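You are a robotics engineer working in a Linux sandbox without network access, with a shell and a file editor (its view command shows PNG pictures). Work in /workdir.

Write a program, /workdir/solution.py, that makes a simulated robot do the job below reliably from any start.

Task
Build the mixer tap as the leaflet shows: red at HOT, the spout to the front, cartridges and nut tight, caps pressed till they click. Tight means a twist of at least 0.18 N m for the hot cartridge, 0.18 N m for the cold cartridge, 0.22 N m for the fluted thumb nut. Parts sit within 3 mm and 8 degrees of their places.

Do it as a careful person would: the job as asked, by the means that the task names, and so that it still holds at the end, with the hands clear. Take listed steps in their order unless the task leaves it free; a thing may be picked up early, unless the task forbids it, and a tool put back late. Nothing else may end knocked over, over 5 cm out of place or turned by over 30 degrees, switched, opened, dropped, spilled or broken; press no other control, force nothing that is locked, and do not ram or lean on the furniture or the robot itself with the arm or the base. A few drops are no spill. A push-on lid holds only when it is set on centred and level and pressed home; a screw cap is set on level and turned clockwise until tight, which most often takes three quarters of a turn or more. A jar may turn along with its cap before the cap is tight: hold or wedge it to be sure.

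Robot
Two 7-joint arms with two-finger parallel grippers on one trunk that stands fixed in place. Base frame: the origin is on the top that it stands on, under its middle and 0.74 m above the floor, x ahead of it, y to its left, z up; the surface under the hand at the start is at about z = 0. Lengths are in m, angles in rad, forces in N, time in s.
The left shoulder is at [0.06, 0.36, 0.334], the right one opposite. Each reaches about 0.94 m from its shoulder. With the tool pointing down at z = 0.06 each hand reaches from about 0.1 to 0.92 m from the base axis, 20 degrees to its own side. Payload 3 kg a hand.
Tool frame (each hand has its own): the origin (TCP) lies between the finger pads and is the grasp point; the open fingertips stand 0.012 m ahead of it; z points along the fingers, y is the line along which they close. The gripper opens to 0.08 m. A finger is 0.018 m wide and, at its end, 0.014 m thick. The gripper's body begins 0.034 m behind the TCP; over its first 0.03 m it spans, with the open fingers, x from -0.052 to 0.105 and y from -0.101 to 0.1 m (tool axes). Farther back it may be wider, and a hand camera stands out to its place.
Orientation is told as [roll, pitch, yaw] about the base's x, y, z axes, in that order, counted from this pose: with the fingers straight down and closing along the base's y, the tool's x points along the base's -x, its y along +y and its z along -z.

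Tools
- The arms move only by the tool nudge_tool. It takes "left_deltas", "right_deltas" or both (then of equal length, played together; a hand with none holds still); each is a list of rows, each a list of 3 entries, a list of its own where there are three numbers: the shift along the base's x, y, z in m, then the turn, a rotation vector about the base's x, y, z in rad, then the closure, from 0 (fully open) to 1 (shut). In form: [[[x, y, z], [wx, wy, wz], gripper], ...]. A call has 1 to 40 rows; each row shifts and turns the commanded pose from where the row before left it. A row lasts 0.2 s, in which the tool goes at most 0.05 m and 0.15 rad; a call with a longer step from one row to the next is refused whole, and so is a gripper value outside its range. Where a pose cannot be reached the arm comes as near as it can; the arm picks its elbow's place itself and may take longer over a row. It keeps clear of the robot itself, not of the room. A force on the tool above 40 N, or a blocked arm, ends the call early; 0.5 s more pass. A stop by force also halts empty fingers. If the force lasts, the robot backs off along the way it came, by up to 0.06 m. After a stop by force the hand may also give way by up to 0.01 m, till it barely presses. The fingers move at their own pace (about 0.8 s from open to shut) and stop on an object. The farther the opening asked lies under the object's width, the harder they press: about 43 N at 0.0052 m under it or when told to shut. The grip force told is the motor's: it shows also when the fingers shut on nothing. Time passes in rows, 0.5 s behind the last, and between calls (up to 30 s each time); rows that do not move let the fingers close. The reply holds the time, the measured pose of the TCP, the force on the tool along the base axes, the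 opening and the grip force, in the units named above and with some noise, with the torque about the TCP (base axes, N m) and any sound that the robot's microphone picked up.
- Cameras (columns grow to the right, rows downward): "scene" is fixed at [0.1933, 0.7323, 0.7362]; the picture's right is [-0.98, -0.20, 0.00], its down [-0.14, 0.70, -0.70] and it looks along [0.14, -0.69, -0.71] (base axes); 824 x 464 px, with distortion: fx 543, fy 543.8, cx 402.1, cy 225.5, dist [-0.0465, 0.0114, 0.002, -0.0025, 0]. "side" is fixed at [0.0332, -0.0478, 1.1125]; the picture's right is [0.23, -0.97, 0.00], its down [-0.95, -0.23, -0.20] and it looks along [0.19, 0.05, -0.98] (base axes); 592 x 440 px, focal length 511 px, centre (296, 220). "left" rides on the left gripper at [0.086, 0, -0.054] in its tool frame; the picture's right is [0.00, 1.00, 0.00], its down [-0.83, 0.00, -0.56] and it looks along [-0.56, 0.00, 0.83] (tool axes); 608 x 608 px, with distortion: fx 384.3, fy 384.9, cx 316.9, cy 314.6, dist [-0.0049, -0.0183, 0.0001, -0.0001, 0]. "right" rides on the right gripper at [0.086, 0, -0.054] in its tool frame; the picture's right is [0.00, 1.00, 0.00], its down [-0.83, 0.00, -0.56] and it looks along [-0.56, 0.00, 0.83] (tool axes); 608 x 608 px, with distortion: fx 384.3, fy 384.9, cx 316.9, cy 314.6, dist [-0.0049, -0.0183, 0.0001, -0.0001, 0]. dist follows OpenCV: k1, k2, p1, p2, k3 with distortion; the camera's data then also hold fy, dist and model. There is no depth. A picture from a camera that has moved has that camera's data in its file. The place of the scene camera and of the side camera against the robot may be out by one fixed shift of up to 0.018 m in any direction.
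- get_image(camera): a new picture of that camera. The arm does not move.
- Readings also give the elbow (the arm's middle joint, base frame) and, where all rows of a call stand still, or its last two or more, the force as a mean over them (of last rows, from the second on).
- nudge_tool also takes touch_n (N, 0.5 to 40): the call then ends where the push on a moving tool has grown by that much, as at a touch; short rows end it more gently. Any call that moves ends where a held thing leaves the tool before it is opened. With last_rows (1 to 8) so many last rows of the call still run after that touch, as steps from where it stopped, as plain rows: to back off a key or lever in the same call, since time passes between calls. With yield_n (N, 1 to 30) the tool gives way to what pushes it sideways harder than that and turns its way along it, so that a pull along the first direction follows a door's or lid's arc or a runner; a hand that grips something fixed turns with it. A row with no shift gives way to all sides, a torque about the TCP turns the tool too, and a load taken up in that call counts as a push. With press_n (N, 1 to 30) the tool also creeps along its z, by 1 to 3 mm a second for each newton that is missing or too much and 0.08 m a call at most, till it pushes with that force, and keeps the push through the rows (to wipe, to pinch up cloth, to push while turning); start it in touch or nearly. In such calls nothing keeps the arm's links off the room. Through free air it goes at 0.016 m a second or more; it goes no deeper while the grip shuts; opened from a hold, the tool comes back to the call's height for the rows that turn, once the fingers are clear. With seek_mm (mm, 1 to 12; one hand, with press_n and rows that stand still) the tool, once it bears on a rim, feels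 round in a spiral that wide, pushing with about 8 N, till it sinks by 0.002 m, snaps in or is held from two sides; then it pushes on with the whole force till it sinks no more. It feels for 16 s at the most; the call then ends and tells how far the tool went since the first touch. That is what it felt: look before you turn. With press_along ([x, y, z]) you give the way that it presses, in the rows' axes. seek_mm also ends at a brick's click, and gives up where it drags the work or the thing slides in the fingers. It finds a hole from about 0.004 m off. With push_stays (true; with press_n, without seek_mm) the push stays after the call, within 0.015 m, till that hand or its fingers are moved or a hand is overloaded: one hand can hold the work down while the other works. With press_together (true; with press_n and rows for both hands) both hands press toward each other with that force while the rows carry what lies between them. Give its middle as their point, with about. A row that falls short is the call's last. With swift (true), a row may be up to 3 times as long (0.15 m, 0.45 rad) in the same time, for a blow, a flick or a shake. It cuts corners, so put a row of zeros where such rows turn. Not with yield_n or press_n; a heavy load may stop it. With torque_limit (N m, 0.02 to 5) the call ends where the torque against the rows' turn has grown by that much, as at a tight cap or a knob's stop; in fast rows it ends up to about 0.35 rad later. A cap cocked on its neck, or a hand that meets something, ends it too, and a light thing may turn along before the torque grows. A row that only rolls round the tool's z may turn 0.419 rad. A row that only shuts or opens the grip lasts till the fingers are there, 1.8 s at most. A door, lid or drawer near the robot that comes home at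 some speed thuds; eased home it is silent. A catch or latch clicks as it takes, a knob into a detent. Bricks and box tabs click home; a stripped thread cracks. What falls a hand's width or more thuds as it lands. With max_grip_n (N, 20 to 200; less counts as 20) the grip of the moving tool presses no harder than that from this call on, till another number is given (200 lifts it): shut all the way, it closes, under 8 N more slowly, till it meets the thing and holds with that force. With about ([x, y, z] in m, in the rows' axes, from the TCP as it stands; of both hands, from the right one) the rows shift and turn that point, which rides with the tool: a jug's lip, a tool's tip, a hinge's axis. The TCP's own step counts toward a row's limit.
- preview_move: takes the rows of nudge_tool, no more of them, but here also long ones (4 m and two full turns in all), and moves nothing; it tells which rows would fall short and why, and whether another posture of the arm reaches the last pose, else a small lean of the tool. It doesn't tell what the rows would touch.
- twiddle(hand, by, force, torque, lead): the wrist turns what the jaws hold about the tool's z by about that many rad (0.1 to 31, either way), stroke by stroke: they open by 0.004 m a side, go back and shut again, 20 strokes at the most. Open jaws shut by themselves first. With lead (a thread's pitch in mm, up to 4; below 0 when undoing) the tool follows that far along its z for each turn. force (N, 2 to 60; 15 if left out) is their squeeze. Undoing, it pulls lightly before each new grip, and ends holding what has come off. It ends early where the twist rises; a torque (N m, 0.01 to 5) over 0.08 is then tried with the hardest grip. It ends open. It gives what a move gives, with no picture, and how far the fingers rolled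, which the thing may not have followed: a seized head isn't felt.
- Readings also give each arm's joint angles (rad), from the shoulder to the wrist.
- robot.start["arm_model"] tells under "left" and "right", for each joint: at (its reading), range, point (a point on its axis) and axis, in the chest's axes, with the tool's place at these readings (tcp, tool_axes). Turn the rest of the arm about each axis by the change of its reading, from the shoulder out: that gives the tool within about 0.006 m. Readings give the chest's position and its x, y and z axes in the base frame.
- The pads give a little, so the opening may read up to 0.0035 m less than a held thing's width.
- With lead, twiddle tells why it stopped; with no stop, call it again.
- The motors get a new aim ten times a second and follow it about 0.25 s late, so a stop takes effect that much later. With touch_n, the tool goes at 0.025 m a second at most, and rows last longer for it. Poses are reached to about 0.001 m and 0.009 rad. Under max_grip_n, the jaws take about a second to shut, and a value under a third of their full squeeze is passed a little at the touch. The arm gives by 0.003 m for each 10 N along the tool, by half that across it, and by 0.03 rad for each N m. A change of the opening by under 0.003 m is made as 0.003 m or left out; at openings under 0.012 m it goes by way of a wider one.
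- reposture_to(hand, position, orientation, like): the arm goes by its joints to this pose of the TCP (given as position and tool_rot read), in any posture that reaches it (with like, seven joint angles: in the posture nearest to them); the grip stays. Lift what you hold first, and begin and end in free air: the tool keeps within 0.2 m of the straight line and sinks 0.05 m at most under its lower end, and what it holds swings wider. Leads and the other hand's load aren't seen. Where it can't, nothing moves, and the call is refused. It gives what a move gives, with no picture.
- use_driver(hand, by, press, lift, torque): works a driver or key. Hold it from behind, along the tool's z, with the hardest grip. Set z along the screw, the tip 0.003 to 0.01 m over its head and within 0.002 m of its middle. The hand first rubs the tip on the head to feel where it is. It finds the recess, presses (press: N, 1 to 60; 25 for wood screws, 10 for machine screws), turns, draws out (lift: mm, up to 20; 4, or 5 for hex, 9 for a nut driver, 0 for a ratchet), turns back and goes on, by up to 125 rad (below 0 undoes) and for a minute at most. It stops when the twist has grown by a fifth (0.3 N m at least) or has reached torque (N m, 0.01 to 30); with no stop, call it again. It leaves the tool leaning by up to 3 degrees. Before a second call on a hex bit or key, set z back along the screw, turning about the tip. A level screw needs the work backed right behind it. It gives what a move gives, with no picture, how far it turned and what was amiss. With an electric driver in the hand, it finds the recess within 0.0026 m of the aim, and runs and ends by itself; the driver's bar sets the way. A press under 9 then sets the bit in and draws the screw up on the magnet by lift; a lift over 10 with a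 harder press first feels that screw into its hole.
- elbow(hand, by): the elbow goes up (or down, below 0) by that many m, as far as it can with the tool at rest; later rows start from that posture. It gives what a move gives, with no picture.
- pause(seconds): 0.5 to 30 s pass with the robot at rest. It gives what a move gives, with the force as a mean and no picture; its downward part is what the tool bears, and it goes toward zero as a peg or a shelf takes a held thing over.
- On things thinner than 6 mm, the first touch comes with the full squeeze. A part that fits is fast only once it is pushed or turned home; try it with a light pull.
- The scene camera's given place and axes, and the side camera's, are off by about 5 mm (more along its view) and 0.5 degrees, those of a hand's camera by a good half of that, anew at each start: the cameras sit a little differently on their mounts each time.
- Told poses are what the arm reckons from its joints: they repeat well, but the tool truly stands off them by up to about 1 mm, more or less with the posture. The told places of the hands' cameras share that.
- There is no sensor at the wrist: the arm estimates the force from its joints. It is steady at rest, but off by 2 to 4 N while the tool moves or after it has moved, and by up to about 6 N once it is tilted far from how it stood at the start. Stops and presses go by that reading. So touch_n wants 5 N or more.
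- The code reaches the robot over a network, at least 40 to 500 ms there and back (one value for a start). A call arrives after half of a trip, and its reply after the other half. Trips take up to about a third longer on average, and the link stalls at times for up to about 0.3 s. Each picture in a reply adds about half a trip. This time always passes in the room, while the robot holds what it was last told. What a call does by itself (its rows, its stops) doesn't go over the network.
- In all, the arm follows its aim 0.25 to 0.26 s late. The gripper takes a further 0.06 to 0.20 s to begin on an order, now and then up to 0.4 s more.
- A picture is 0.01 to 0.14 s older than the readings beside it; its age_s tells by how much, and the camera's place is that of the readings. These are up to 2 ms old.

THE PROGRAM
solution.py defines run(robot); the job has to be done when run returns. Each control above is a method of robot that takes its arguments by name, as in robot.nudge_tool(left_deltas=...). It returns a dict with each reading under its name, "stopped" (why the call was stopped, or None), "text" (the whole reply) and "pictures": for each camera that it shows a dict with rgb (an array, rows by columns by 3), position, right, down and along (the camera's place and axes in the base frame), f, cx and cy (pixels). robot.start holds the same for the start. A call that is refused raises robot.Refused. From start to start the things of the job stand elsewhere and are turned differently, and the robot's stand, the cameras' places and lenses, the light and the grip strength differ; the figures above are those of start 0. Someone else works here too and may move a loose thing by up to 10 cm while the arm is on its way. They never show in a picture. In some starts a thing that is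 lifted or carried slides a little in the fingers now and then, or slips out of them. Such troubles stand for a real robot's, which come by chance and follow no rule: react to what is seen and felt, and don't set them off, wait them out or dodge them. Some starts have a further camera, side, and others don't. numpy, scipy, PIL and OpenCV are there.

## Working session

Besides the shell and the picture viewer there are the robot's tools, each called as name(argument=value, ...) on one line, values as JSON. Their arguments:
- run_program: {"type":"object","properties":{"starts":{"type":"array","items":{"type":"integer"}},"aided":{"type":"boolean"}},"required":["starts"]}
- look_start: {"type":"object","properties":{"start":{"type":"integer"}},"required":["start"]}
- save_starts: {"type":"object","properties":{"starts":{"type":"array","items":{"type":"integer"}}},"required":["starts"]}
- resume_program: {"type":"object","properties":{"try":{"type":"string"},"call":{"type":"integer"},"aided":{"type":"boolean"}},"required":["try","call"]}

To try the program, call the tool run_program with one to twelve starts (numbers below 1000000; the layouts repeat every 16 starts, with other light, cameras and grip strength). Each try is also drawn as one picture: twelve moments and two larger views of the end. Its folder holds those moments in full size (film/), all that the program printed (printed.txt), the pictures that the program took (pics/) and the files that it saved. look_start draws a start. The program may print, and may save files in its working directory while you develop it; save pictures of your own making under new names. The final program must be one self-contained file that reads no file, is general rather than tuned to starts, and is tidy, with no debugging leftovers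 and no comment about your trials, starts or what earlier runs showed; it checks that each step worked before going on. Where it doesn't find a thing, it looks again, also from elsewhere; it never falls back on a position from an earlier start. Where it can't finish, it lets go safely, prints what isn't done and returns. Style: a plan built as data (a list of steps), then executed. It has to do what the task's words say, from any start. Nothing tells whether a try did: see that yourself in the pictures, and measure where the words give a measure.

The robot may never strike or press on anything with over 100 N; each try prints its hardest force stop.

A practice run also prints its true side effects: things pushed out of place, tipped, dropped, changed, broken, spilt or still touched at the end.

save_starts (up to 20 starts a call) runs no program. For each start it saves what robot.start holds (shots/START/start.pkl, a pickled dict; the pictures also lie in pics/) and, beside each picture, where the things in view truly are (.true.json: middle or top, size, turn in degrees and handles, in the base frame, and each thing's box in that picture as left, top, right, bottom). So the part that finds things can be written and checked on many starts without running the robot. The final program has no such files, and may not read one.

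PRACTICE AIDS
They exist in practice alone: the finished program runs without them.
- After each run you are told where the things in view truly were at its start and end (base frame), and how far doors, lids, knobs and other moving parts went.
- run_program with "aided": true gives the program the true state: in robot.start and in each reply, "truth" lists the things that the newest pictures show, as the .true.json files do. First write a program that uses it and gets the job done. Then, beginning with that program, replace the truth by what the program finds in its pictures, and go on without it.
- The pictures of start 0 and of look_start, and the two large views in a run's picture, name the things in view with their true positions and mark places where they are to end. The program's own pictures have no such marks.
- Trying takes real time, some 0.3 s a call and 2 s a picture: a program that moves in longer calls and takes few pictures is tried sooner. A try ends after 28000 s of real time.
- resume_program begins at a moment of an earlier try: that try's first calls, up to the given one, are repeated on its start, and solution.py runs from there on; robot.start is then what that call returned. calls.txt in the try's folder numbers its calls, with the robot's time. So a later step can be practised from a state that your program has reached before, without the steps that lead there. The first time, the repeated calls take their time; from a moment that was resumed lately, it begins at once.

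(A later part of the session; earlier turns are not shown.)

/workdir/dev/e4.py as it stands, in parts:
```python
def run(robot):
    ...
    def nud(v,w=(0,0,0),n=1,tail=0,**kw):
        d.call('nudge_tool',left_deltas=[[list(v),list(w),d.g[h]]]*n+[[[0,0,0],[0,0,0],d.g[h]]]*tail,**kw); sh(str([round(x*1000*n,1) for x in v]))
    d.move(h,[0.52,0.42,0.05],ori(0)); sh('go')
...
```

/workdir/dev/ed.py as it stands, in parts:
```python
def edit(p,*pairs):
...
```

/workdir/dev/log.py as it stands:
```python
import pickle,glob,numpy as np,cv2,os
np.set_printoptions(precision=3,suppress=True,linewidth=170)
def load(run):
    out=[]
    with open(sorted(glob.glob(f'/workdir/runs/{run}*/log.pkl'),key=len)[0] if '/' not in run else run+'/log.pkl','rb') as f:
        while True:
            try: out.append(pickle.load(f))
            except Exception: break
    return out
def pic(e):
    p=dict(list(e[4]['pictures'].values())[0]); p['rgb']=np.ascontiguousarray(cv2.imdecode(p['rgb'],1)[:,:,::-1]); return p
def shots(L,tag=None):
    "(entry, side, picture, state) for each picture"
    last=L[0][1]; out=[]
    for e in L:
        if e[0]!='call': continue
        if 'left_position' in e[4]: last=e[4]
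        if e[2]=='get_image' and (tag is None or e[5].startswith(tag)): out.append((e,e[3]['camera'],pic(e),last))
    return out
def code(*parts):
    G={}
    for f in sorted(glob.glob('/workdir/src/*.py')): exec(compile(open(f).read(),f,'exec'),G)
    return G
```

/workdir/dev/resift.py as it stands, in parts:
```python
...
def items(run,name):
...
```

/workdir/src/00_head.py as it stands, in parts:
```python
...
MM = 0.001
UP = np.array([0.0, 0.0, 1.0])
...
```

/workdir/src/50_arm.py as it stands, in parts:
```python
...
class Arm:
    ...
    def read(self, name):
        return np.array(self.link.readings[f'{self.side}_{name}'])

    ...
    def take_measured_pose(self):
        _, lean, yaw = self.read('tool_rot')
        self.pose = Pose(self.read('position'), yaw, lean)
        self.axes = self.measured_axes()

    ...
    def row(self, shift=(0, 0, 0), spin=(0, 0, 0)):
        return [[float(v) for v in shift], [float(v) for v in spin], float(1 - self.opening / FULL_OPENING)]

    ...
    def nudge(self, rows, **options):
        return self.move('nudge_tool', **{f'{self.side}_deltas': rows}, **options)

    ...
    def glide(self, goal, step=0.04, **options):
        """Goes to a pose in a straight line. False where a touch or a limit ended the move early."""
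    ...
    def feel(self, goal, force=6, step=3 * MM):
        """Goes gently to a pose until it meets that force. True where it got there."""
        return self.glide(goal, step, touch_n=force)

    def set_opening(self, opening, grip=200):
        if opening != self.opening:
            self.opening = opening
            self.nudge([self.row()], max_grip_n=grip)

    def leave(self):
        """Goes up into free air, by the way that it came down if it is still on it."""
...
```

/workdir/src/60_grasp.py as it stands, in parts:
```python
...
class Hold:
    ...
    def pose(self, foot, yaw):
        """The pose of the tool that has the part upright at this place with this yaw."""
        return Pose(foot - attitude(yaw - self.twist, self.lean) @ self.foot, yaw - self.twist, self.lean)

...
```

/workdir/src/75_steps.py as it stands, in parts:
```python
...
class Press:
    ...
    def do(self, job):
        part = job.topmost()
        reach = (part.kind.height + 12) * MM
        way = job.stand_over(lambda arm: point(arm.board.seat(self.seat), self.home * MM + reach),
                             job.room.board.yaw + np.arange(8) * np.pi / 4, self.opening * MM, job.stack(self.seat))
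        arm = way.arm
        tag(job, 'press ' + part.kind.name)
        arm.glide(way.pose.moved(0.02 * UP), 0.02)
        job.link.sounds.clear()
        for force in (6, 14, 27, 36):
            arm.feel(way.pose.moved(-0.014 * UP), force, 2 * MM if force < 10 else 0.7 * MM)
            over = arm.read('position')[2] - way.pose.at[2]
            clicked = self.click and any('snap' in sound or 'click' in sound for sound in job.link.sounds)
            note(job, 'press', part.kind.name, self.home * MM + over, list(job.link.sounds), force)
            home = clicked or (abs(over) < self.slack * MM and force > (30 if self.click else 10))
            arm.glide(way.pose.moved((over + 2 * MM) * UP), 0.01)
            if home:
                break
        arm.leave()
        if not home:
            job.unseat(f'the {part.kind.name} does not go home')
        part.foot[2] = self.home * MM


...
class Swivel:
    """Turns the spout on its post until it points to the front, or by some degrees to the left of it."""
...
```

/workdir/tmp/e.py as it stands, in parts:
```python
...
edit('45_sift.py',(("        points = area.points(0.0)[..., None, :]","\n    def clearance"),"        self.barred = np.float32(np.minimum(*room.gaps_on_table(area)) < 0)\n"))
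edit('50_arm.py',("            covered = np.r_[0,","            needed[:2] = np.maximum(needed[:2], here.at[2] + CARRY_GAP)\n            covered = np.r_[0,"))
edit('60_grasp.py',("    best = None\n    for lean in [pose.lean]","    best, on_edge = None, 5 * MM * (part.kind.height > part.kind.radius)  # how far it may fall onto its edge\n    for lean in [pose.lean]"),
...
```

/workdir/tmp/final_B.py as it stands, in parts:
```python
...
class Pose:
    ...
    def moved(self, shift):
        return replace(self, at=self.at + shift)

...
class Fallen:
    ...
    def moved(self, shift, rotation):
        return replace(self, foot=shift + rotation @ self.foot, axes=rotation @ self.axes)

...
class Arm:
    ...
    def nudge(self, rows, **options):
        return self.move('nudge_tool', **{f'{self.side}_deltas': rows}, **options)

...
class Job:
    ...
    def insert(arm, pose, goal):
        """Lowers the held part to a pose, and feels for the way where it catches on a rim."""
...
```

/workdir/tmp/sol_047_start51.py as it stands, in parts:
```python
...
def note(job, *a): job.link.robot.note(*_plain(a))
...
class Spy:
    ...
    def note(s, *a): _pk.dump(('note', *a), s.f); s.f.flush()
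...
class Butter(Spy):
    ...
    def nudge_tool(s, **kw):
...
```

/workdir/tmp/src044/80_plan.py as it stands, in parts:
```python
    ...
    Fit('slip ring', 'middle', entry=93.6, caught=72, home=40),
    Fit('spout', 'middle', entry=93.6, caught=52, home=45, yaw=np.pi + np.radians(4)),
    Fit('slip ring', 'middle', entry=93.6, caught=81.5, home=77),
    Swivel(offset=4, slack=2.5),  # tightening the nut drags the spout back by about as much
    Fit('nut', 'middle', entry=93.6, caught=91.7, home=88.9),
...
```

```bash
cd /workdir && cat > tmp/q40.py <<'EOF'
import sys,re; sys.path.insert(0,'dev')
from log import *
pat=sys.argv[1]
for r in sys.argv[2:]:
    L=load(r); print('==',r)
    for e in L[1:]:
        if e[0]=='note' and e[1] in('press',) and pat in 'press '+e[2]: print('    NOTE',e[2],round(e[3]*1e3,1),e[4:])
        if e[0]=='call' and (e[5].startswith(pat) or e[5].startswith(pat.replace('press','insert'))) and e[2]=='nudge_tool':
            kw=e[3]; s='left' if 'left_deltas' in kw else 'right'; d=np.array([x[0] for x in kw[s+'_deltas']]); R=e[4]
            if R[s+'_position'][2]<0.125: print(e[1],e[5][:6],f"{R['time_s']:.1f}",{k:v for k,v in kw.items() if not k.endswith('deltas')},len(d),'x',round(d[0,2]*1e3,2),'z',round(R[s+'_position'][2]*1e3,1),'F',R[s+'_force'],(R['stopped'] or '')[:130])
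EOF
OMP_NUM_THREADS=1 python tmp/q40.py 'press handle' 047_start52 041_start3 053_start57 | cut -c1-260
```

```text
== 047_start52
460 insert 1079.8 {'touch_n': 6} 10 x -1.92 z 107.6 F [0.2, -1.6, 0.7] stopped in row 10 (left hand): the force on the tool changed by as much as was asked; the commanded pose now lies on the row's lin
461 insert 1081.7 {'touch_n': 14} 5 x -1.46 z 105.9 F [0.0, -0.8, -1.0] stopped in row 5 (left hand): the force on the tool changed by as much as was asked; the commanded pose now lies on the row's line
462 insert 1082.8 {'max_grip_n': 200} 1 x 0.0 z 106.0 F [-0.1, -0.8, -0.2] 
470 press  1093.7 {} 2 x -18.3 z 123.3 F [0.9, 0.1, -0.4] 
471 press  1096.6 {'touch_n': 6} 17 x -2.0 z 106.8 F [-0.3, -0.8, 1.3] stopped in row 11 (left hand): the force on the tool changed by as much as was asked; the commanded pose now lies on the row's lin
    NOTE handle 80.8 ([], 6)
472 press  1097.5 {} 1 x 2.0 z 108.5 F [0.1, -0.4, -0.8] 
473 press  1100.9 {'touch_n': 14} 28 x -0.69 z 105.5 F [0.3, -0.1, -0.7] stopped in row 13 (left hand): the force on the tool changed by as much as was asked; the commanded pose now lies on the row's lin
    NOTE handle 79.5 ([], 14)
474 press  1101.9 {} 1 x 2.0 z 108.1 F [0.8, 0.4, -1.6] 
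475 press  1107.1 {'touch_n': 27} 26 x -0.7 z 103.5 F [-0.4, 0.3, -1.1] stopped in row 23 (left hand): the force on the tool changed by as much as was asked; the commanded pose now lies on the row's lin
    NOTE handle 77.5 ([], 27)
476 press  1108.0 {} 1 x 2.0 z 103.1 F [-0.8, -1.1, 0.2] stopped in row 1 (left hand): the force on the tool passed its limit at 40 N (the readings are from after the stop); the commanded
477 press  1109.3 {} 3 x 18.43 z 103.3 F [-0.3, 0.3, 0.4] stopped in row 1 (left hand): the force on the tool passed its limit at 40 N (the readings are from after the stop); the commanded
482 press  1121.1 {'touch_n': 8} 5 x -18.24 z 68.6 F [-0.1, -0.8, 1.2] 
517 insert 1195.7 {'touch_n': 6} 10 x -1.92 z 98.5 F [-0.3, 1.0, -1.3] 
518 insert 1197.1 {'touch_n': 14} 3 x -1.33 z 94.7 F [-0.6, 1.1, -1.0] 
519 insert 1198.4 {'max_grip_n': 200} 1 x 0.0 z 94.7 F [-0.3, 1.0, -0.4] 
527 press  1209.3 {} 2 x -18.3 z 123.4 F [0.9, 0.0, -1.1] 
528 press  1212.4 {'touch_n': 6} 17 x -2.0 z 103.5 F [-0.9, 1.1, -1.4] stopped in row 12 (right hand): the force on the tool passed its limit at 40 N (the readings are from after the stop); the command
    NOTE handle 77.5 ([], 6)
529 press  1213.4 {} 1 x 2.0 z 105.0 F [-1.3, 1.1, -2.3] 
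530 press  1216.3 {'touch_n': 14} 23 x -0.7 z 103.4 F [-1.2, 0.3, -1.2] stopped in row 11 (right hand): the force on the tool changed by as much as was asked; the commanded pose now lies on the row's li
    NOTE handle 77.4 ([], 14)
531 press  1217.3 {} 1 x 2.0 z 105.5 F [-1.2, 0.7, -1.7] 
537 press  1232.2 {'touch_n': 8} 5 x -18.24 z 69.2 F [-1.2, 1.5, -1.3] 
== 041_start3
337 insert 808.1 {'touch_n': 6} 10 x -1.92 z 103.6 F [-0.9, -1.1, -1.6] 
338 insert 809.4 {'touch_n': 14} 3 x -1.33 z 102.7 F [-2.5, -0.2, 6.1] 
339 insert 811.0 {'max_grip_n': 200} 1 x 0.0 z 102.6 F [-1.0, -1.3, -1.1] 
347 press  820.4 {} 2 x -18.3 z 123.2 F [-0.1, 1.5, -0.9] 
348 press  823.0 {'touch_n': 6} 17 x -2.0 z 109.6 F [-0.7, 0.8, -0.1] stopped in row 9 (left hand): the force on the tool changed by as much as was asked; the commanded pose now lies on the row's line
    NOTE handle 83.6 ([], 6)
349 press  824.0 {} 1 x 2.0 z 111.8 F [-1.1, 0.7, -1.8] 
350 press  827.2 {'touch_n': 14} 32 x -0.69 z 109.5 F [-1.2, -0.1, 0.1] stopped in row 11 (left hand): the force on the tool changed by as much as was asked; the commanded pose now lies on the row's lin
    NOTE handle 83.5 ([], 14)
351 press  828.1 {} 1 x 2.0 z 111.0 F [-0.9, 0.9, -1.1] 
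352 press  834.2 {'touch_n': 27} 32 x -0.69 z 105.5 F [-0.1, -1.0, 1.6] stopped in row 27 (left hand): the force on the tool changed by as much as was asked; the commanded pose now lies on the row's lin
    NOTE handle 79.5 ([], 27)
353 press  835.2 {} 1 x 2.0 z 104.4 F [-0.8, -0.5, -1.1] 
354 press  840.3 {'touch_n': 36} 26 x -0.7 z 104.5 F [0.5, 0.0, 0.1] stopped in row 21 (left hand): the force on the tool changed by as much as was asked; the commanded pose now lies on the row's lin
    NOTE handle 78.5 ([], 36)
355 press  841.1 {} 1 x 2.0 z 103.3 F [-7.1, 3.1, 19.0] stopped in row 1 (left hand): the force on the tool passed its limit at 40 N (the readings are from after the stop); the commanded
368 insert 858.3 {'touch_n': 6} 10 x -1.92 z 120.5 F [-0.9, 0.5, -1.9] stopped in row 3 (left hand): the force on the tool changed by as much as was asked; the commanded pose now lies on the row's line
369 insert 860.2 {'touch_n': 14} 17 x -1.46 z 119.2 F [-1.8, 1.0, -1.9] stopped in row 6 (left hand): the force on the tool changed by as much as was asked; the commanded pose now lies on the row's line
370 insert 864.6 {'press_n': 10, 'seek_mm': 4, 'press_along': [0, 0, -1]} 3 x 0.0 z 99.9 F [0.1, 1.6, -0.7] stopped in row 3 (left hand): it sank and bears again, or is held from two sides; the commanded pose is now the measured one
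371 insert 865.8 {'max_grip_n': 200} 1 x 0.0 z 99.8 F [0.0, 1.6, -1.4] 
379 press  874.6 {} 2 x -18.3 z 122.7 F [-1.8, 0.4, -0.9] 
380 press  877.9 {'touch_n': 6} 17 x -2.0 z 103.4 F [-1.7, 0.0, -1.1] stopped in row 13 (left hand): the force on the tool passed its limit at 40 N (the readings are from after the stop); the commande
    NOTE handle 77.4 ([], 6)
381 press  878.8 {} 1 x 2.0 z 104.7 F [-0.9, 0.0, -2.5] 
382 press  880.4 {'touch_n': 14} 23 x -0.7 z 103.7 F [0.2, 0.1, -2.0] stopped in row 5 (left hand): the force on the tool passed its limit at 40 N (the readings are from after the stop); the commanded
    NOTE handle 77.7 ([], 14)
383 press  881.4 {} 1 x 2.0 z 105.5 F [-0.6, 0.1, -1.8] 
390 press  895.9 {'touch_n': 8} 5 x -16.94 z 76.0 F [0.0, -3.6, 0.4] 
421 insert 966.1 {'touch_n': 6} 10 x -1.92 z 102.3 F [0.5, 0.4, -1.0] stopped in row 10 (left hand): the force on the tool changed by as much as was asked; the commanded pose now lies on the row's lin
422 insert 968.0 {'touch_n': 14} 6 x -1.38 z 99.1 F [-0.1, 2.3, 9.8] 
423 insert 970.0 {'max_grip_n': 200} 1 x 0.0 z 99.2 F [-0.2, 0.0, -0.8] 
431 press  980.9 {} 2 x -18.3 z 122.8 F [1.5, 0.5, -0.7] 
432 press  983.4 {'touch_n': 6} 17 x -2.0 z 112.6 F [-0.1, 0.6, 0.7] stopped in row 8 (left hand): the force on the tool changed by as much as was asked; the commanded pose now lies on the row's line
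    NOTE handle 86.6 ([], 6)
433 press  984.3 {} 1 x 2.0 z 114.6 F [-0.6, 0.4, -1.1] 
434 press  990.0 {'touch_n': 14} 36 x -0.7 z 103.5 F [0.1, -0.3, -0.3] stopped in row 25 (left hand): the force on the tool changed by as much as was asked; the commanded pose now lies on the row's lin
    NOTE handle 77.5 ([], 14)
435 press  991.0 {} 1 x 2.0 z 104.7 F [-0.3, 0.1, -0.2] 
441 press  1003.0 {'touch_n': 8} 5 x -18.24 z 69.3 F [-1.3, 0.3, 0.7] 
== 053_start57
329 insert 733.1 {'touch_n': 6} 10 x -1.92 z 100.0 F [1.5, -0.5, 4.0] 
330 insert 734.4 {'touch_n': 14} 3 x -1.33 z 98.6 F [2.0, -1.8, 10.2] 
331 insert 736.3 {'max_grip_n': 200} 1 x 0.0 z 98.6 F [2.6, -0.5, -0.6] 
339 press  743.7 {} 2 x -18.3 z 123.2 F [1.6, 1.0, 0.8] 
340 press  746.0 {'touch_n': 6} 17 x -2.0 z 111.4 F [2.0, 0.5, 0.7] stopped in row 8 (left hand): the force on the tool changed by as much as was asked; the commanded pose now lies on the row's line
    NOTE handle 85.4 ([], 6)
341 press  746.9 {} 1 x 2.0 z 113.0 F [2.3, 0.7, -0.3] 
342 press  752.3 {'touch_n': 14} 35 x -0.69 z 106.0 F [2.2, 0.0, 1.5] stopped in row 24 (left hand): the force on the tool changed by as much as was asked; the commanded pose now lies on the row's lin
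    NOTE handle 80.0 ([], 14)
343 press  753.2 {} 1 x 2.0 z 105.1 F [1.7, -1.0, 1.6] 
344 press  754.8 {'touch_n': 27} 27 x -0.69 z 103.7 F [3.4, -1.1, 1.1] stopped in row 5 (left hand): the force on the tool passed its limit at 40 N (the readings are from after the stop); the commanded
    NOTE handle 77.7 ([], 27)
345 press  755.7 {} 1 x 2.0 z 105.4 F [2.7, -1.4, 0.2] 
351 press  766.2 {'touch_n': 8} 5 x -17.01 z 75.1 F [1.8, -0.1, -1.4] 
358 insert 781.6 {'touch_n': 6} 10 x -1.92 z 105.1 F [0.9, 2.5, 2.0] 
359 insert 782.9 {'touch_n': 14} 3 x -1.33 z 105.0 F [-0.9, 4.1, 13.5] 
360 insert 784.4 {'max_grip_n': 200} 1 x 0.0 z 105.0 F [1.0, 1.5, 0.4] 
368 press  793.7 {} 2 x -18.3 z 123.8 F [1.5, -0.7, -0.1] 
369 press  796.1 {'touch_n': 6} 17 x -2.0 z 111.5 F [2.7, -1.4, 0.8] stopped in row 9 (left hand): the force on the tool changed by as much as was asked; the commanded pose now lies on the row's line
    NOTE handle 85.5 ([], 6)
370 press  797.1 {} 1 x 2.0 z 113.0 F [1.6, -1.0, -0.1] 
371 press  800.1 {'touch_n': 14} 35 x -0.69 z 111.4 F [1.5, -0.1, 1.5] stopped in row 12 (left hand): the force on the tool changed by as much as was asked; the commanded pose now lies on the row's lin
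    NOTE handle 85.4 ([], 14)
372 press  801.0 {} 1 x 2.0 z 112.8 F [1.9, -0.4, 0.4] 
373 press  808.0 {'touch_n': 27} 35 x -0.69 z 103.4 F [2.8, -0.3, 1.2] stopped in row 31 (left hand): the force on the tool changed by as much as was asked; the commanded pose now lies on the row's lin
    NOTE handle 77.4 ([], 27)
374 press  809.4 {} 1 x 2.0 z 105.4 F [2.7, -0.1, 0.5] 
380 press  821.8 {'touch_n': 8} 5 x -18.24 z 69.0 F [2.9, -0.5, 1.2] 
```

```bash
cd /workdir && OMP_NUM_THREADS=1 python - <<'EOF'
import sys; sys.path.insert(0,'dev')
from log import *
L=load('047_start52')
for e in L[1:]:
    if e[0]=='call' and e[1] in (475,476,477,478): print(e[1],e[2],{k:v for k,v in e[3].items() if not k.endswith('deltas')}); print('\n'.join(l for l in e[4]['text'].split('\n') if not l.startswith(('right','chest'))))
EOF
for r in 055 056 057 058; do echo $r; cat runs/${r}_start103/printed.txt | cut -c1-200 | head -12; tail -2 runs/${r}_start103/calls.txt; done
```

```text
475 nudge_tool {'touch_n': 27}
time_s: 1107.1
left_position: [0.3689, 0.0478, 0.1035]
left_tool_rot: [0.002, 0.0, -3.142]
left_force: [-0.4, 0.3, -1.1]
left_ft_torque: [-0.18, -0.17, 0.02]
left_width: 0.013
left_grip_force: 0.0
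left_joint angles: [0.754, 0.15, 0.035, 2.601, -0.012, 0.389, -2.342]
left_elbow: [0.1519, 0.2701, 0.6341]
left joints allow a turn about the tool's z of: [1.396, -5.236]
stopped in row 23 (left hand): the force on the tool changed by as much as was asked; the commanded pose now lies on the row's line, as far along as the tool got
476 nudge_tool {}
time_s: 1108.0
left_position: [0.3686, 0.0482, 0.1031]
left_tool_rot: [0.0, 0.0, -3.142]
left_force: [-0.8, -1.1, 0.2]
left_ft_torque: [0.07, -0.21, 0.03]
left_width: 0.013
left_grip_force: 0.1
left_joint angles: [0.754, 0.15, 0.035, 2.602, -0.014, 0.389, -2.34]
left_elbow: [0.1519, 0.2701, 0.6341]
left joints allow a turn about the tool's z of: [1.396, -5.236]
stops so far: 1, the hardest at 40 N
stopped in row 1 (left hand): the force on the tool passed its limit at 40 N (the readings are from after the stop); the commanded pose is now the measured one
477 nudge_tool {}
time_s: 1109.3
left_position: [0.3688, 0.048, 0.1033]
left_tool_rot: [0.0, 0.0, -3.142]
left_force: [-0.3, 0.3, 0.4]
left_ft_torque: [-0.13, -0.09, 0.04]
left_width: 0.013
left_grip_force: 0.0
left_joint angles: [0.754, 0.15, 0.035, 2.602, -0.014, 0.389, -2.34]
left_elbow: [0.1519, 0.2701, 0.6341]
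left joints allow a turn about the tool's z of: [1.396, -5.236]
stops so far: 2, the hardest at 40 N
stopped in row 1 (left hand): the force on the tool passed its limit at 40 N (the readings are from after the stop); the commanded pose is now the measured one
478 nudge_tool {}
time_s: 1110.4
left_position: [0.3686, 0.0488, 0.1595]
left_tool_rot: [0.0, 0.0, -3.142]
left_force: [1.7, -1.7, -1.8]
left_ft_torque: [0.02, 0.02, 0.04]
left_width: 0.013
left_grip_force: 0.1
left_joint angles: [0.744, -0.01, 0.047, 2.602, 0.0, 0.55, -2.351]
left_elbow: [0.116, 0.3039, 0.6508]
left joints allow a turn about the tool's z of: [1.222, -4.363]
stops so far: 2, the hardest at 40 N
055
306 714.4 s nudge_tool
307 715.7 s nudge_tool
056
350 794.7 s nudge_tool
351 796.3 s nudge_tool
057
time_s: 791.5
left_position: [0.3695, -0.108, 0.0946]
left_tool_rot: [0.0, -0.004, -2.358]
left_force: [-0.5, -0.6, -0.3]
left_mean force: [-0.49, -0.45, -0.37]
left_ft_torque: [0.11, -0.16, 0.11]
left_width: 0.0379
left_grip_force: 0.1
left_joint angles: [1.014, 0.422, -0.026, 2.18, 0.026, 0.539, -1.393]
left_elbow: [0.1698, 0.1869, 0.5891]
right_position: [0.3948, -0.5413, 0.6534]
right_tool_rot: [0.003, -0.002, -0.496]
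346 789.9 s nudge_tool
347 791.5 s nudge_tool
058
time_s: 762.4
left_position: [0.3685, 0.0482, 0.1032]
left_tool_rot: [-0.003, 0.0, -3.138]
left_force: [-1.2, -1.7, 0.9]
left_ft_torque: [0.27, 0.07, -0.08]
left_width: 0.013
left_grip_force: 0.0
left_joint angles: [0.436, 0.159, 0.33, 2.601, -0.138, 0.396, -2.246]
left_elbow: [0.164, 0.2819, 0.6339]
right_position: [0.3946, -0.5415, 0.6534]
right_tool_rot: [0.004, -0.002, -0.495]
right_force: [-0.6, -1.1, 0.2]
330 757.9 s nudge_tool
331 762.4 s nudge_tool
```

```bash
cd /workdir && cat > solution.py <<'EOF'
def run(robot):
    g = 1 - 13 / 80
    def show(t, r):
        print(t, r['time_s'], r['left_position'], r['left_force'], [l for l in r['text'].split('\n') if not l.startswith(('left_', 'right_', 'chest', 'time', 'left joints', 'right joints'))])
    show('start', robot.start)
    for f in (10, 18, 24, 30):
        show(f, robot.nudge_tool(left_deltas=[[[0, 0, 0], [0, 0, 0], g]] * 6, press_n=f))
    show('up', robot.nudge_tool(left_deltas=[[[0, 0, 0.01], [0, 0, 0], g]] * 2))
EOF
```

```text
(no output)
```

resume_program(try="054_start103", call=328)

```text
start 103: the program ran to its end; ended at 763 s after 5 calls; force stops 0; side effects: none; picture: runs/059_start103/film.png
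truly, at the start (base frame, m): wide flange middle [0.604, 0.269, 0.005], turned -113.0 degrees; seal ring middle [0.332, 0.317, 0.027], turned -101.0 degrees; bell shroud middle [0.474, 0.06, 0.022], turned 34.0 degrees; spindle bush middle [0.281, 0.388, 0.006], turned 38.0 degrees; cross handle middle [0.472, 0.183, 0.007], turned 170.0 degrees; slip ring middle [0.31, 0.211, 0.027], turned -101.0 degrees; wide flange middle [0.152, -0.026, 0.005], turned 122.0 degrees; seal ring middle [0.334, -0.294, 0.027], turned -83.0 degrees; bell shroud middle [0.459, -0.181, 0.022], turned 135.0 degrees; spindle bush middle [0.213, -0.186, 0.006], turned 87.0 degrees; cross handle middle [0.44, -0.296, 0.007], turned -113.0 degrees; slip ring middle [0.347, -0.401, 0.027], turned -83.0 degrees; swivel spout middle [0.281, -0.001, 0.023], turned -4.0 degrees; hot cartridge middle [0.321, 0.264, 0.034], turned -101.0 degrees; index cap middle [0.41, 0.291, 0.006], turned -101.0 degrees; cold cartridge middle [0.341, -0.348, 0.034], turned -83.0 degrees
truly, at the end (base frame, m): wide flange middle [0.371, -0.108, 0.029], turned -156.0 degrees; bell shroud middle [0.37, 0.048, 0.056], turned 14.0 degrees; spindle bush middle [0.37, -0.108, 0.083], turned -21.0 degrees; cross handle middle [0.37, 0.048, 0.084], turned 179.0 degrees; slip ring middle [0.31, 0.211, 0.027], turned -101.0 degrees; wide flange middle [0.37, 0.048, 0.029], turned 62.0 degrees; bell shroud middle [0.369, -0.108, 0.056], turned 115.0 degrees; spindle bush middle [0.37, 0.048, 0.083], turned 88.0 degrees; cross handle middle [0.44, -0.296, 0.007], turned -113.0 degrees; slip ring middle [0.347, -0.401, 0.027], turned -83.0 degrees; swivel spout middle [0.281, -0.001, 0.023], turned -4.0 degrees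; hot cartridge middle [0.37, 0.048, 0.069], turned -116.0 degrees; index cap middle [0.41, 0.291, 0.006], turned -101.0 degrees; cold cartridge middle [0.37, -0.108, 0.069], turned -72.0 degrees; index cap middle [0.535, -0.369, 0.006], turned -113.0 degrees; fluted thumb nut middle [0.265, -0.225, 0.01], turned -82.0 degrees
start 754.3 [0.3691, 0.0483, 0.1096] [-0.7, -1.5, -1.2] []
10 756.2 [0.3696, 0.048, 0.1076] [-1.8, -0.9, 10.0] []
18 758.0 [0.3699, 0.0477, 0.1073] [-3.6, 1.4, 18.1] []
24 759.9 [0.3702, 0.0473, 0.1034] [-3.8, 0.3, 24.4] []
30 761.8 [0.3703, 0.0473, 0.1034] [-6.1, 2.0, 30.6] []
up 762.9 [0.3682, 0.0482, 0.1105] [-0.4, -2.9, -1.2] []
```

```bash
cd /workdir && cp tmp/final_B.py solution.py && cat > tmp/q41.py <<'EOF'
import sys,re; sys.path.insert(0,'dev')
from log import *
for r in sorted(os.path.dirname(f) for p in sys.argv[1:] for f in glob.glob(f'runs/{p}*/log.pkl')):
    out=[];last=None
    for e in load(r)[1:]:
        if e[0]=='note' and e[1]=='press':
            f=e[5] if len(e)>5 else 0
            if last is None or f<=last: out.append('| '+e[2][:3])
            last=f; out.append(f"{f}:{e[3]*1e3:.1f}{'*' if e[4] else ''}")
        if e[0]=='note' and e[1]=='swivel': out.append(f"S{e[2]+e[3]:.1f}")
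    if out: print(r[5:],*out)
EOF
OMP_NUM_THREADS=1 python tmp/q41.py 040 041 047 053
```

```text
040_start16 | han 6:86.1 14:85.8 27:77.7 | han 6:86.4 14:85.7 27:77.8 | red 6:93.3 14:93.4 27:92.2* | blu 6:93.5 14:92.3* S3.9 S0.8
040_start18 | han 6:85.9 14:78.2 | han 6:86.2 14:85.9 27:77.3 | red 6:93.0 14:93.1 27:91.9* | blu 6:92.9 14:92.9 27:92.0* S4.2 S1.4
040_start19 | han 6:86.0 14:86.1 27:77.0 | han 6:86.1 14:86.3 27:77.6 | red 6:92.8 14:93.0 27:91.8* | blu 6:92.6 14:92.8* S4.1 S1.1
040_start20 | han 6:83.4 14:83.6 27:77.7 | han 6:77.9 14:77.6 | red 6:93.2 14:93.3 27:92.1* | blu 6:91.7 14:91.9 27:91.8 36:92.0 S3.7 S1.1
040_start21 | han 6:85.4 14:85.0 27:77.5 | han 6:85.0 14:85.0 27:76.7 | red 6:93.1 14:93.2* | blu 6:93.1 14:93.0 27:91.9* S0.1 S4.4 S1.9
040_start23 | han 6:77.3 14:77.2 | han 6:85.7 14:85.5 27:77.0 | red 6:92.9 14:92.8 27:91.7* | blu 6:93.2 14:93.1 27:92.0* S4.9 S1.0
040_start24 | han 6:86.8 14:84.0 27:77.3 | han 6:82.0 14:81.4 27:77.4 | red 6:93.1 14:92.9 27:92.0* | blu 6:93.1 14:93.1 27:91.9* S3.3 S0.9
040_start26 | han 6:85.7 14:85.5 27:77.4 | han 6:86.8 14:85.8 27:85.1 36:77.4 | red 6:93.0 14:93.1 27:91.8* | blu 6:93.1 14:93.0 27:92.0* S3.2 S-0.4
040_start27 | han 6:86.2 14:85.6 27:77.6 | han 6:77.3 14:77.3 | red 6:92.8 14:93.0 27:91.7* | blu 6:91.7 14:91.7 27:91.7 36:91.6 S4.0 S1.9
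040_start28 | han 6:85.2 14:82.4 27:77.7 | han 6:77.7 14:77.7 | red 6:93.2 14:93.3 27:92.2* | blu 6:93.1 14:93.2 27:92.3*
040_start31 | han 6:85.3 14:82.4 27:77.3 | han 6:85.5 14:77.0 | red 6:91.6 14:91.4 27:91.5 36:91.6 | blu 6:92.7 14:91.8* S4.5 S1.0
041_start13 | han 6:85.6 14:85.1 27:77.4 | han 6:86.1 14:85.8 27:77.1 | red 6:92.9 14:92.9 27:91.6* | blu 6:93.3* S5.0 S3.3
041_start14 | han 6:86.2 14:85.9 27:77.3 | han 6:85.2 14:85.0 27:77.1 | red 6:91.5 14:91.5 27:91.7 36:91.7 | blu 6:93.1 14:92.9 27:91.6* S4.9 S2.7
041_start22 | han 6:85.7 14:83.3 27:76.8 | han 6:85.9 14:85.7 27:85.0 36:76.6 | red 6:92.4 14:92.5 27:91.3* | blu 6:92.5 14:92.2 27:91.1* S7.5 S4.1 S1.3
041_start28 | han 6:84.5 14:77.7 | han 6:85.6 14:85.6 27:77.5 | red 6:93.3 14:93.1 27:92.2* | blu 6:93.1 14:93.4 27:92.2* S4.9 S2.3
041_start3 | han 6:83.6 14:83.5 27:79.5 36:78.5 | han 6:77.4 14:77.7 | han 6:86.6 14:77.5 | red 6:93.2 14:92.8 27:91.8* | blu 6:93.1 14:92.9 27:91.7* S5.4 S3.4
041_start5 | han 6:85.7 14:85.3 27:77.3 | han 6:85.9 14:80.8 27:76.9 | red 6:91.6 14:91.8 27:91.8 36:91.5 | blu 6:92.8 14:93.0 27:91.7* S3.3 S1.8
041_start9 | han 6:85.1 14:84.9 27:78.8 36:77.4 | han 6:77.4 14:77.5 | red 6:91.8 14:91.9 27:91.7 36:91.7 | blu 6:92.9 14:93.2 27:92.0* S4.6 S3.7
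047_start44 | han 6:84.8 14:83.2 27:77.3 | han 6:85.8 14:85.4 27:77.3 | red 6:93.1 14:93.3 27:92.1* | blu 6:91.8 14:91.9 27:91.9 36:91.5 S3.4 S0.3
047_start46 | han 6:85.8 14:78.1 | han 6:85.5 14:82.0 27:76.9 | red 6:92.7 14:93.1 27:91.8* | blu 6:93.2 14:93.1 27:91.8* S5.1
047_start47 | han 6:77.7 14:78.4 | han 6:85.5 14:77.6 | red 6:93.0 14:93.3*
047_start48 | han 6:84.7 14:80.3 27:77.4 | han 6:78.1 14:77.7 | red 6:93.4 14:93.1 27:92.1* | blu 6:93.3 14:93.3 27:92.0* S2.8 S0.2
047_start49 | han 6:86.1 14:86.1 27:77.0 | han 6:86.1 14:86.2 27:77.2 | red 6:92.9* | blu 6:93.0 14:92.1* S3.9 S0.8
047_start50 | han 6:86.2 14:86.0 27:77.1 | han 6:85.8 14:85.9 27:77.1 | red 6:93.1 14:93.1* | blu 6:92.9* S2.9 S1.7
047_start52 | han 6:80.8 14:79.5 27:77.5 | han 6:77.5 14:77.4 | red 6:93.1 14:93.0 27:91.8* | blu 6:92.9 14:93.0 27:91.8* S3.8 S1.0
047_start53 | han 6:85.9 14:85.4 27:76.7 | han 6:86.1 14:86.1 27:77.2 | red 6:92.7 14:92.4 27:91.2* | blu 6:92.6 14:92.6*
053_start54 | han 6:77.3 14:77.7 | han 6:84.9 14:84.7 27:77.5 | red 6:93.0* | blu 6:91.7 14:91.7 27:91.6 36:91.5 S2.7 S0.9
053_start55 | han 6:86.2 14:86.2 27:77.5 | han 6:86.6 14:86.1 27:77.3 | red 6:93.4 14:93.3 27:92.1* | blu 6:93.2 14:93.4 27:92.3* S2.4 S0.6
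053_start56 | han 6:86.2 14:85.1 27:77.4 | han 6:85.9 14:85.7 27:77.5 | red 6:93.3 14:93.4 27:92.2* | blu 6:93.4 14:93.3 27:92.0* S2.0 S-0.2
053_start57 | han 6:85.4 14:80.0 27:77.7 | han 6:85.5 14:85.4 27:77.4 | red 6:93.0 14:93.0 27:92.0* | blu 6:93.1 14:93.2 27:91.8* S3.1 S1.1
053_start58 | han 6:86.0 14:85.9 27:77.9 | han 6:78.0 14:77.9 | red 6:93.5 14:93.5 27:92.4* | blu 6:93.6 14:93.7 27:92.4* S3.7 S0.8
053_start59 | han 6:86.0 14:86.3 27:77.2 | han 6:86.5 14:86.6 27:78.0 | red 6:93.6 14:93.8* | blu 6:93.6 14:93.7 27:92.5* S5.2 S3.1
053_start60 | han 6:86.3 14:86.2 27:77.7 | han 6:85.0 14:84.6 27:77.2 | red 6:93.3 14:93.5 27:92.2* | blu 6:92.8 14:92.9* S5.5 S1.8
053_start62 | han 6:84.1 14:79.1 27:77.3 | han 6:86.3 14:86.2 27:78.4 | red 6:93.2 14:93.2 27:91.9* | blu 6:93.2 14:92.3* S7.3 S3.2 S1.7
053_start63 | han 6:86.8 14:86.7 27:77.8 | han 6:86.5 14:83.7 27:77.6 | red 6:92.7 14:92.0* | blu 6:92.9 14:91.9* S3.0 S-0.8
```

```bash
cd /workdir && sed -n 1,80p src/00_head.py && grep -n "^[A-Z_]* = " src/10_geom.py src/40_room.py src/60_grasp.py | cut -c1-170
```

```text
"""Builds the mixer tap on its board, part by part, in the leaflet's order."""
import re
from collections import Counter
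from contextlib import suppress
from copy import copy
from dataclasses import dataclass, field, replace
from functools import cached_property, lru_cache
from itertools import chain, islice, product, takewhile
from typing import Callable

import cv2
import numpy as np
from numpy.linalg import norm
from scipy.ndimage import maximum_filter
from scipy.optimize import least_squares
from scipy.spatial.transform import Rotation

MM = 0.001
UP = np.array([0.0, 0.0, 1.0])
FINGERS_DOWN = np.diag([-1.0, 1.0, -1.0])

# The robot
JOINT_MARGINS = np.array([0.3, 0.3, 0.3, 0.15, 0.3, 0.2, 0.4])
LINK_RADIUS = 0.065
FULL_OPENING = 0.08
FINGERTIPS = 0.012  # how far they stand ahead of the grasp point
CAMERA_AT = np.array([0.086, 0.0, -0.054])
CAMERA_ALONG = np.array([-0.5625, 0.0, 0.8268])
TRAVEL_HEIGHT = 0.16
LOOK_HEIGHT = 0.055
CARRY_GAP = 0.012
NEAR_FALL, FAR_FALL = 0.06, 0.22  # how far from where it fell a part is looked for
LEANS = (0, 0.2, 0.35, 0.5, 0.65, 0.8, 0.92)
STEEP_LEANS = (-0.55, -0.45, -0.35, -0.2, *LEANS, 1.05, 1.15)
STRAIGHT_DOWN = (0.5, 0.35, 0.65, 0.8, 0.2, 0.95)  # leans of the hand for looking, the best first
SLANTING = (0.05, 0.2, 0.35, 0.5)

# The board, in its own frame: x away from the robot, y toward HOT
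LABEL_AT = (-39 * MM, 78 * MM, 14.1 * MM)
LABEL_HALF = (6.95 * MM, 21.93 * MM)
SEATS = {'hot': (0.0, 78 * MM), 'cold': (0.0, -78 * MM), 'middle': (0.0, 0.0)}
SEAT_PROFILES = {'hot': ((15, 45.4), (10.8, 50.4)), 'cold': ((15, 45.4), (10.8, 50.4)),
                 'middle': ((17, 40), (8.8, 82), (4, 93.6))}  # radius and top of each step, in mm
BOARD_STRIPS = ((-38, -123.5, -38, 123.5, 11, 14), (44, -123.5, 44, 123.5, 11, 14), (3, -89.5, 3, 89.5, 45, 14),
                (-38, -123.5, 44, -123.5, 11, 14), (-38, 123.5, 44, 123.5, 11, 14), (0, -84, 0, 84, 30, 24),
                (-18, 0, -18, 102, 12, 24), (18, 0, 18, 102, 12, 24))  # two ends, radius and top, in mm
BOARD_HALF = (55 * MM, 136 * MM)

# The table and other things on it
TABLE_HALF = (0.36, 0.66)
SPOKES_ACROSS = 62 * MM
RACK_TOP = 16 * MM
LEAFLET_SLOPE = np.radians(60)
LEAFLET_TOP = 0.275


class Trouble(Exception):
    """A step did not go as it should; it may be tried again."""
    weight = 1  # how many of the step's tries it uses up


class OutOfReach(Trouble):
    """An arm cannot make a move as it was planned."""
    weight = 0.25


class Dropped(Trouble):
    """A part has left the hand."""


class Undone(Trouble):
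    """The step before has to be done anew."""


src/40_room.py:10:HAND_BOXES = MM * np.array([
```

```bash
cd /workdir && cp -r src tmp/src_B && python - <<'EOF'
import sys; sys.path.insert(0,'dev')
from ed import edit
edit('00_head.py',("CAMERA_AT =","STEADY_PUSH = 30    # the most that the robot presses with by itself\nCAMERA_AT ="))
edit('50_arm.py',('''    def set_opening(self''','''    def push(self, force):
        """Presses down on what the fingertips touch: steadily, or briefly where the force is too great for that."""
        if force <= STEADY_PUSH:
            self.nudge([self.row()] * 9, press_n=force)
        else:
            self.ease_off()
            self.feel(self.pose.moved(-0.019 * UP), force, 0.5 * MM)

    def ease_off(self):
        self.nudge([self.row()] * 5, press_n=2)
        self.take_measured_pose()
        self.glide(self.pose.moved(3 * MM * UP))

    def set_opening(self'''))
edit('75_steps.py',(('''        for force in (6, 14, 27, 36):''','''        if not home:
            job.unseat'''),'''        arm.feel(way.pose.moved(0.5 * MM * UP), step=1.5 * MM)
        for force in (10, 17, 24, 30, 36):
            arm.push(force)
            over = arm.read('position')[2] - way.pose.at[2]
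            clicked = self.click and any('snap' in sound or 'click' in sound for sound in job.link.sounds)
            note(job, 'press', part.kind.name, self.home * MM + over, list(job.link.sounds), force)
            home = clicked or (abs(over) < self.slack * MM and force >= (30 if self.click else 24))
            if home:
                break
        arm.ease_off()
        arm.leave()
'''))
edit('80_plan.py',("np.radians(4))","np.radians(2.5))"),("Swivel(offset=4, slack=2.5)","Swivel(offset=2.5, slack=2.5)"))
EOF
bash dev/mk.sh
```

```text
2601 solution.py
```

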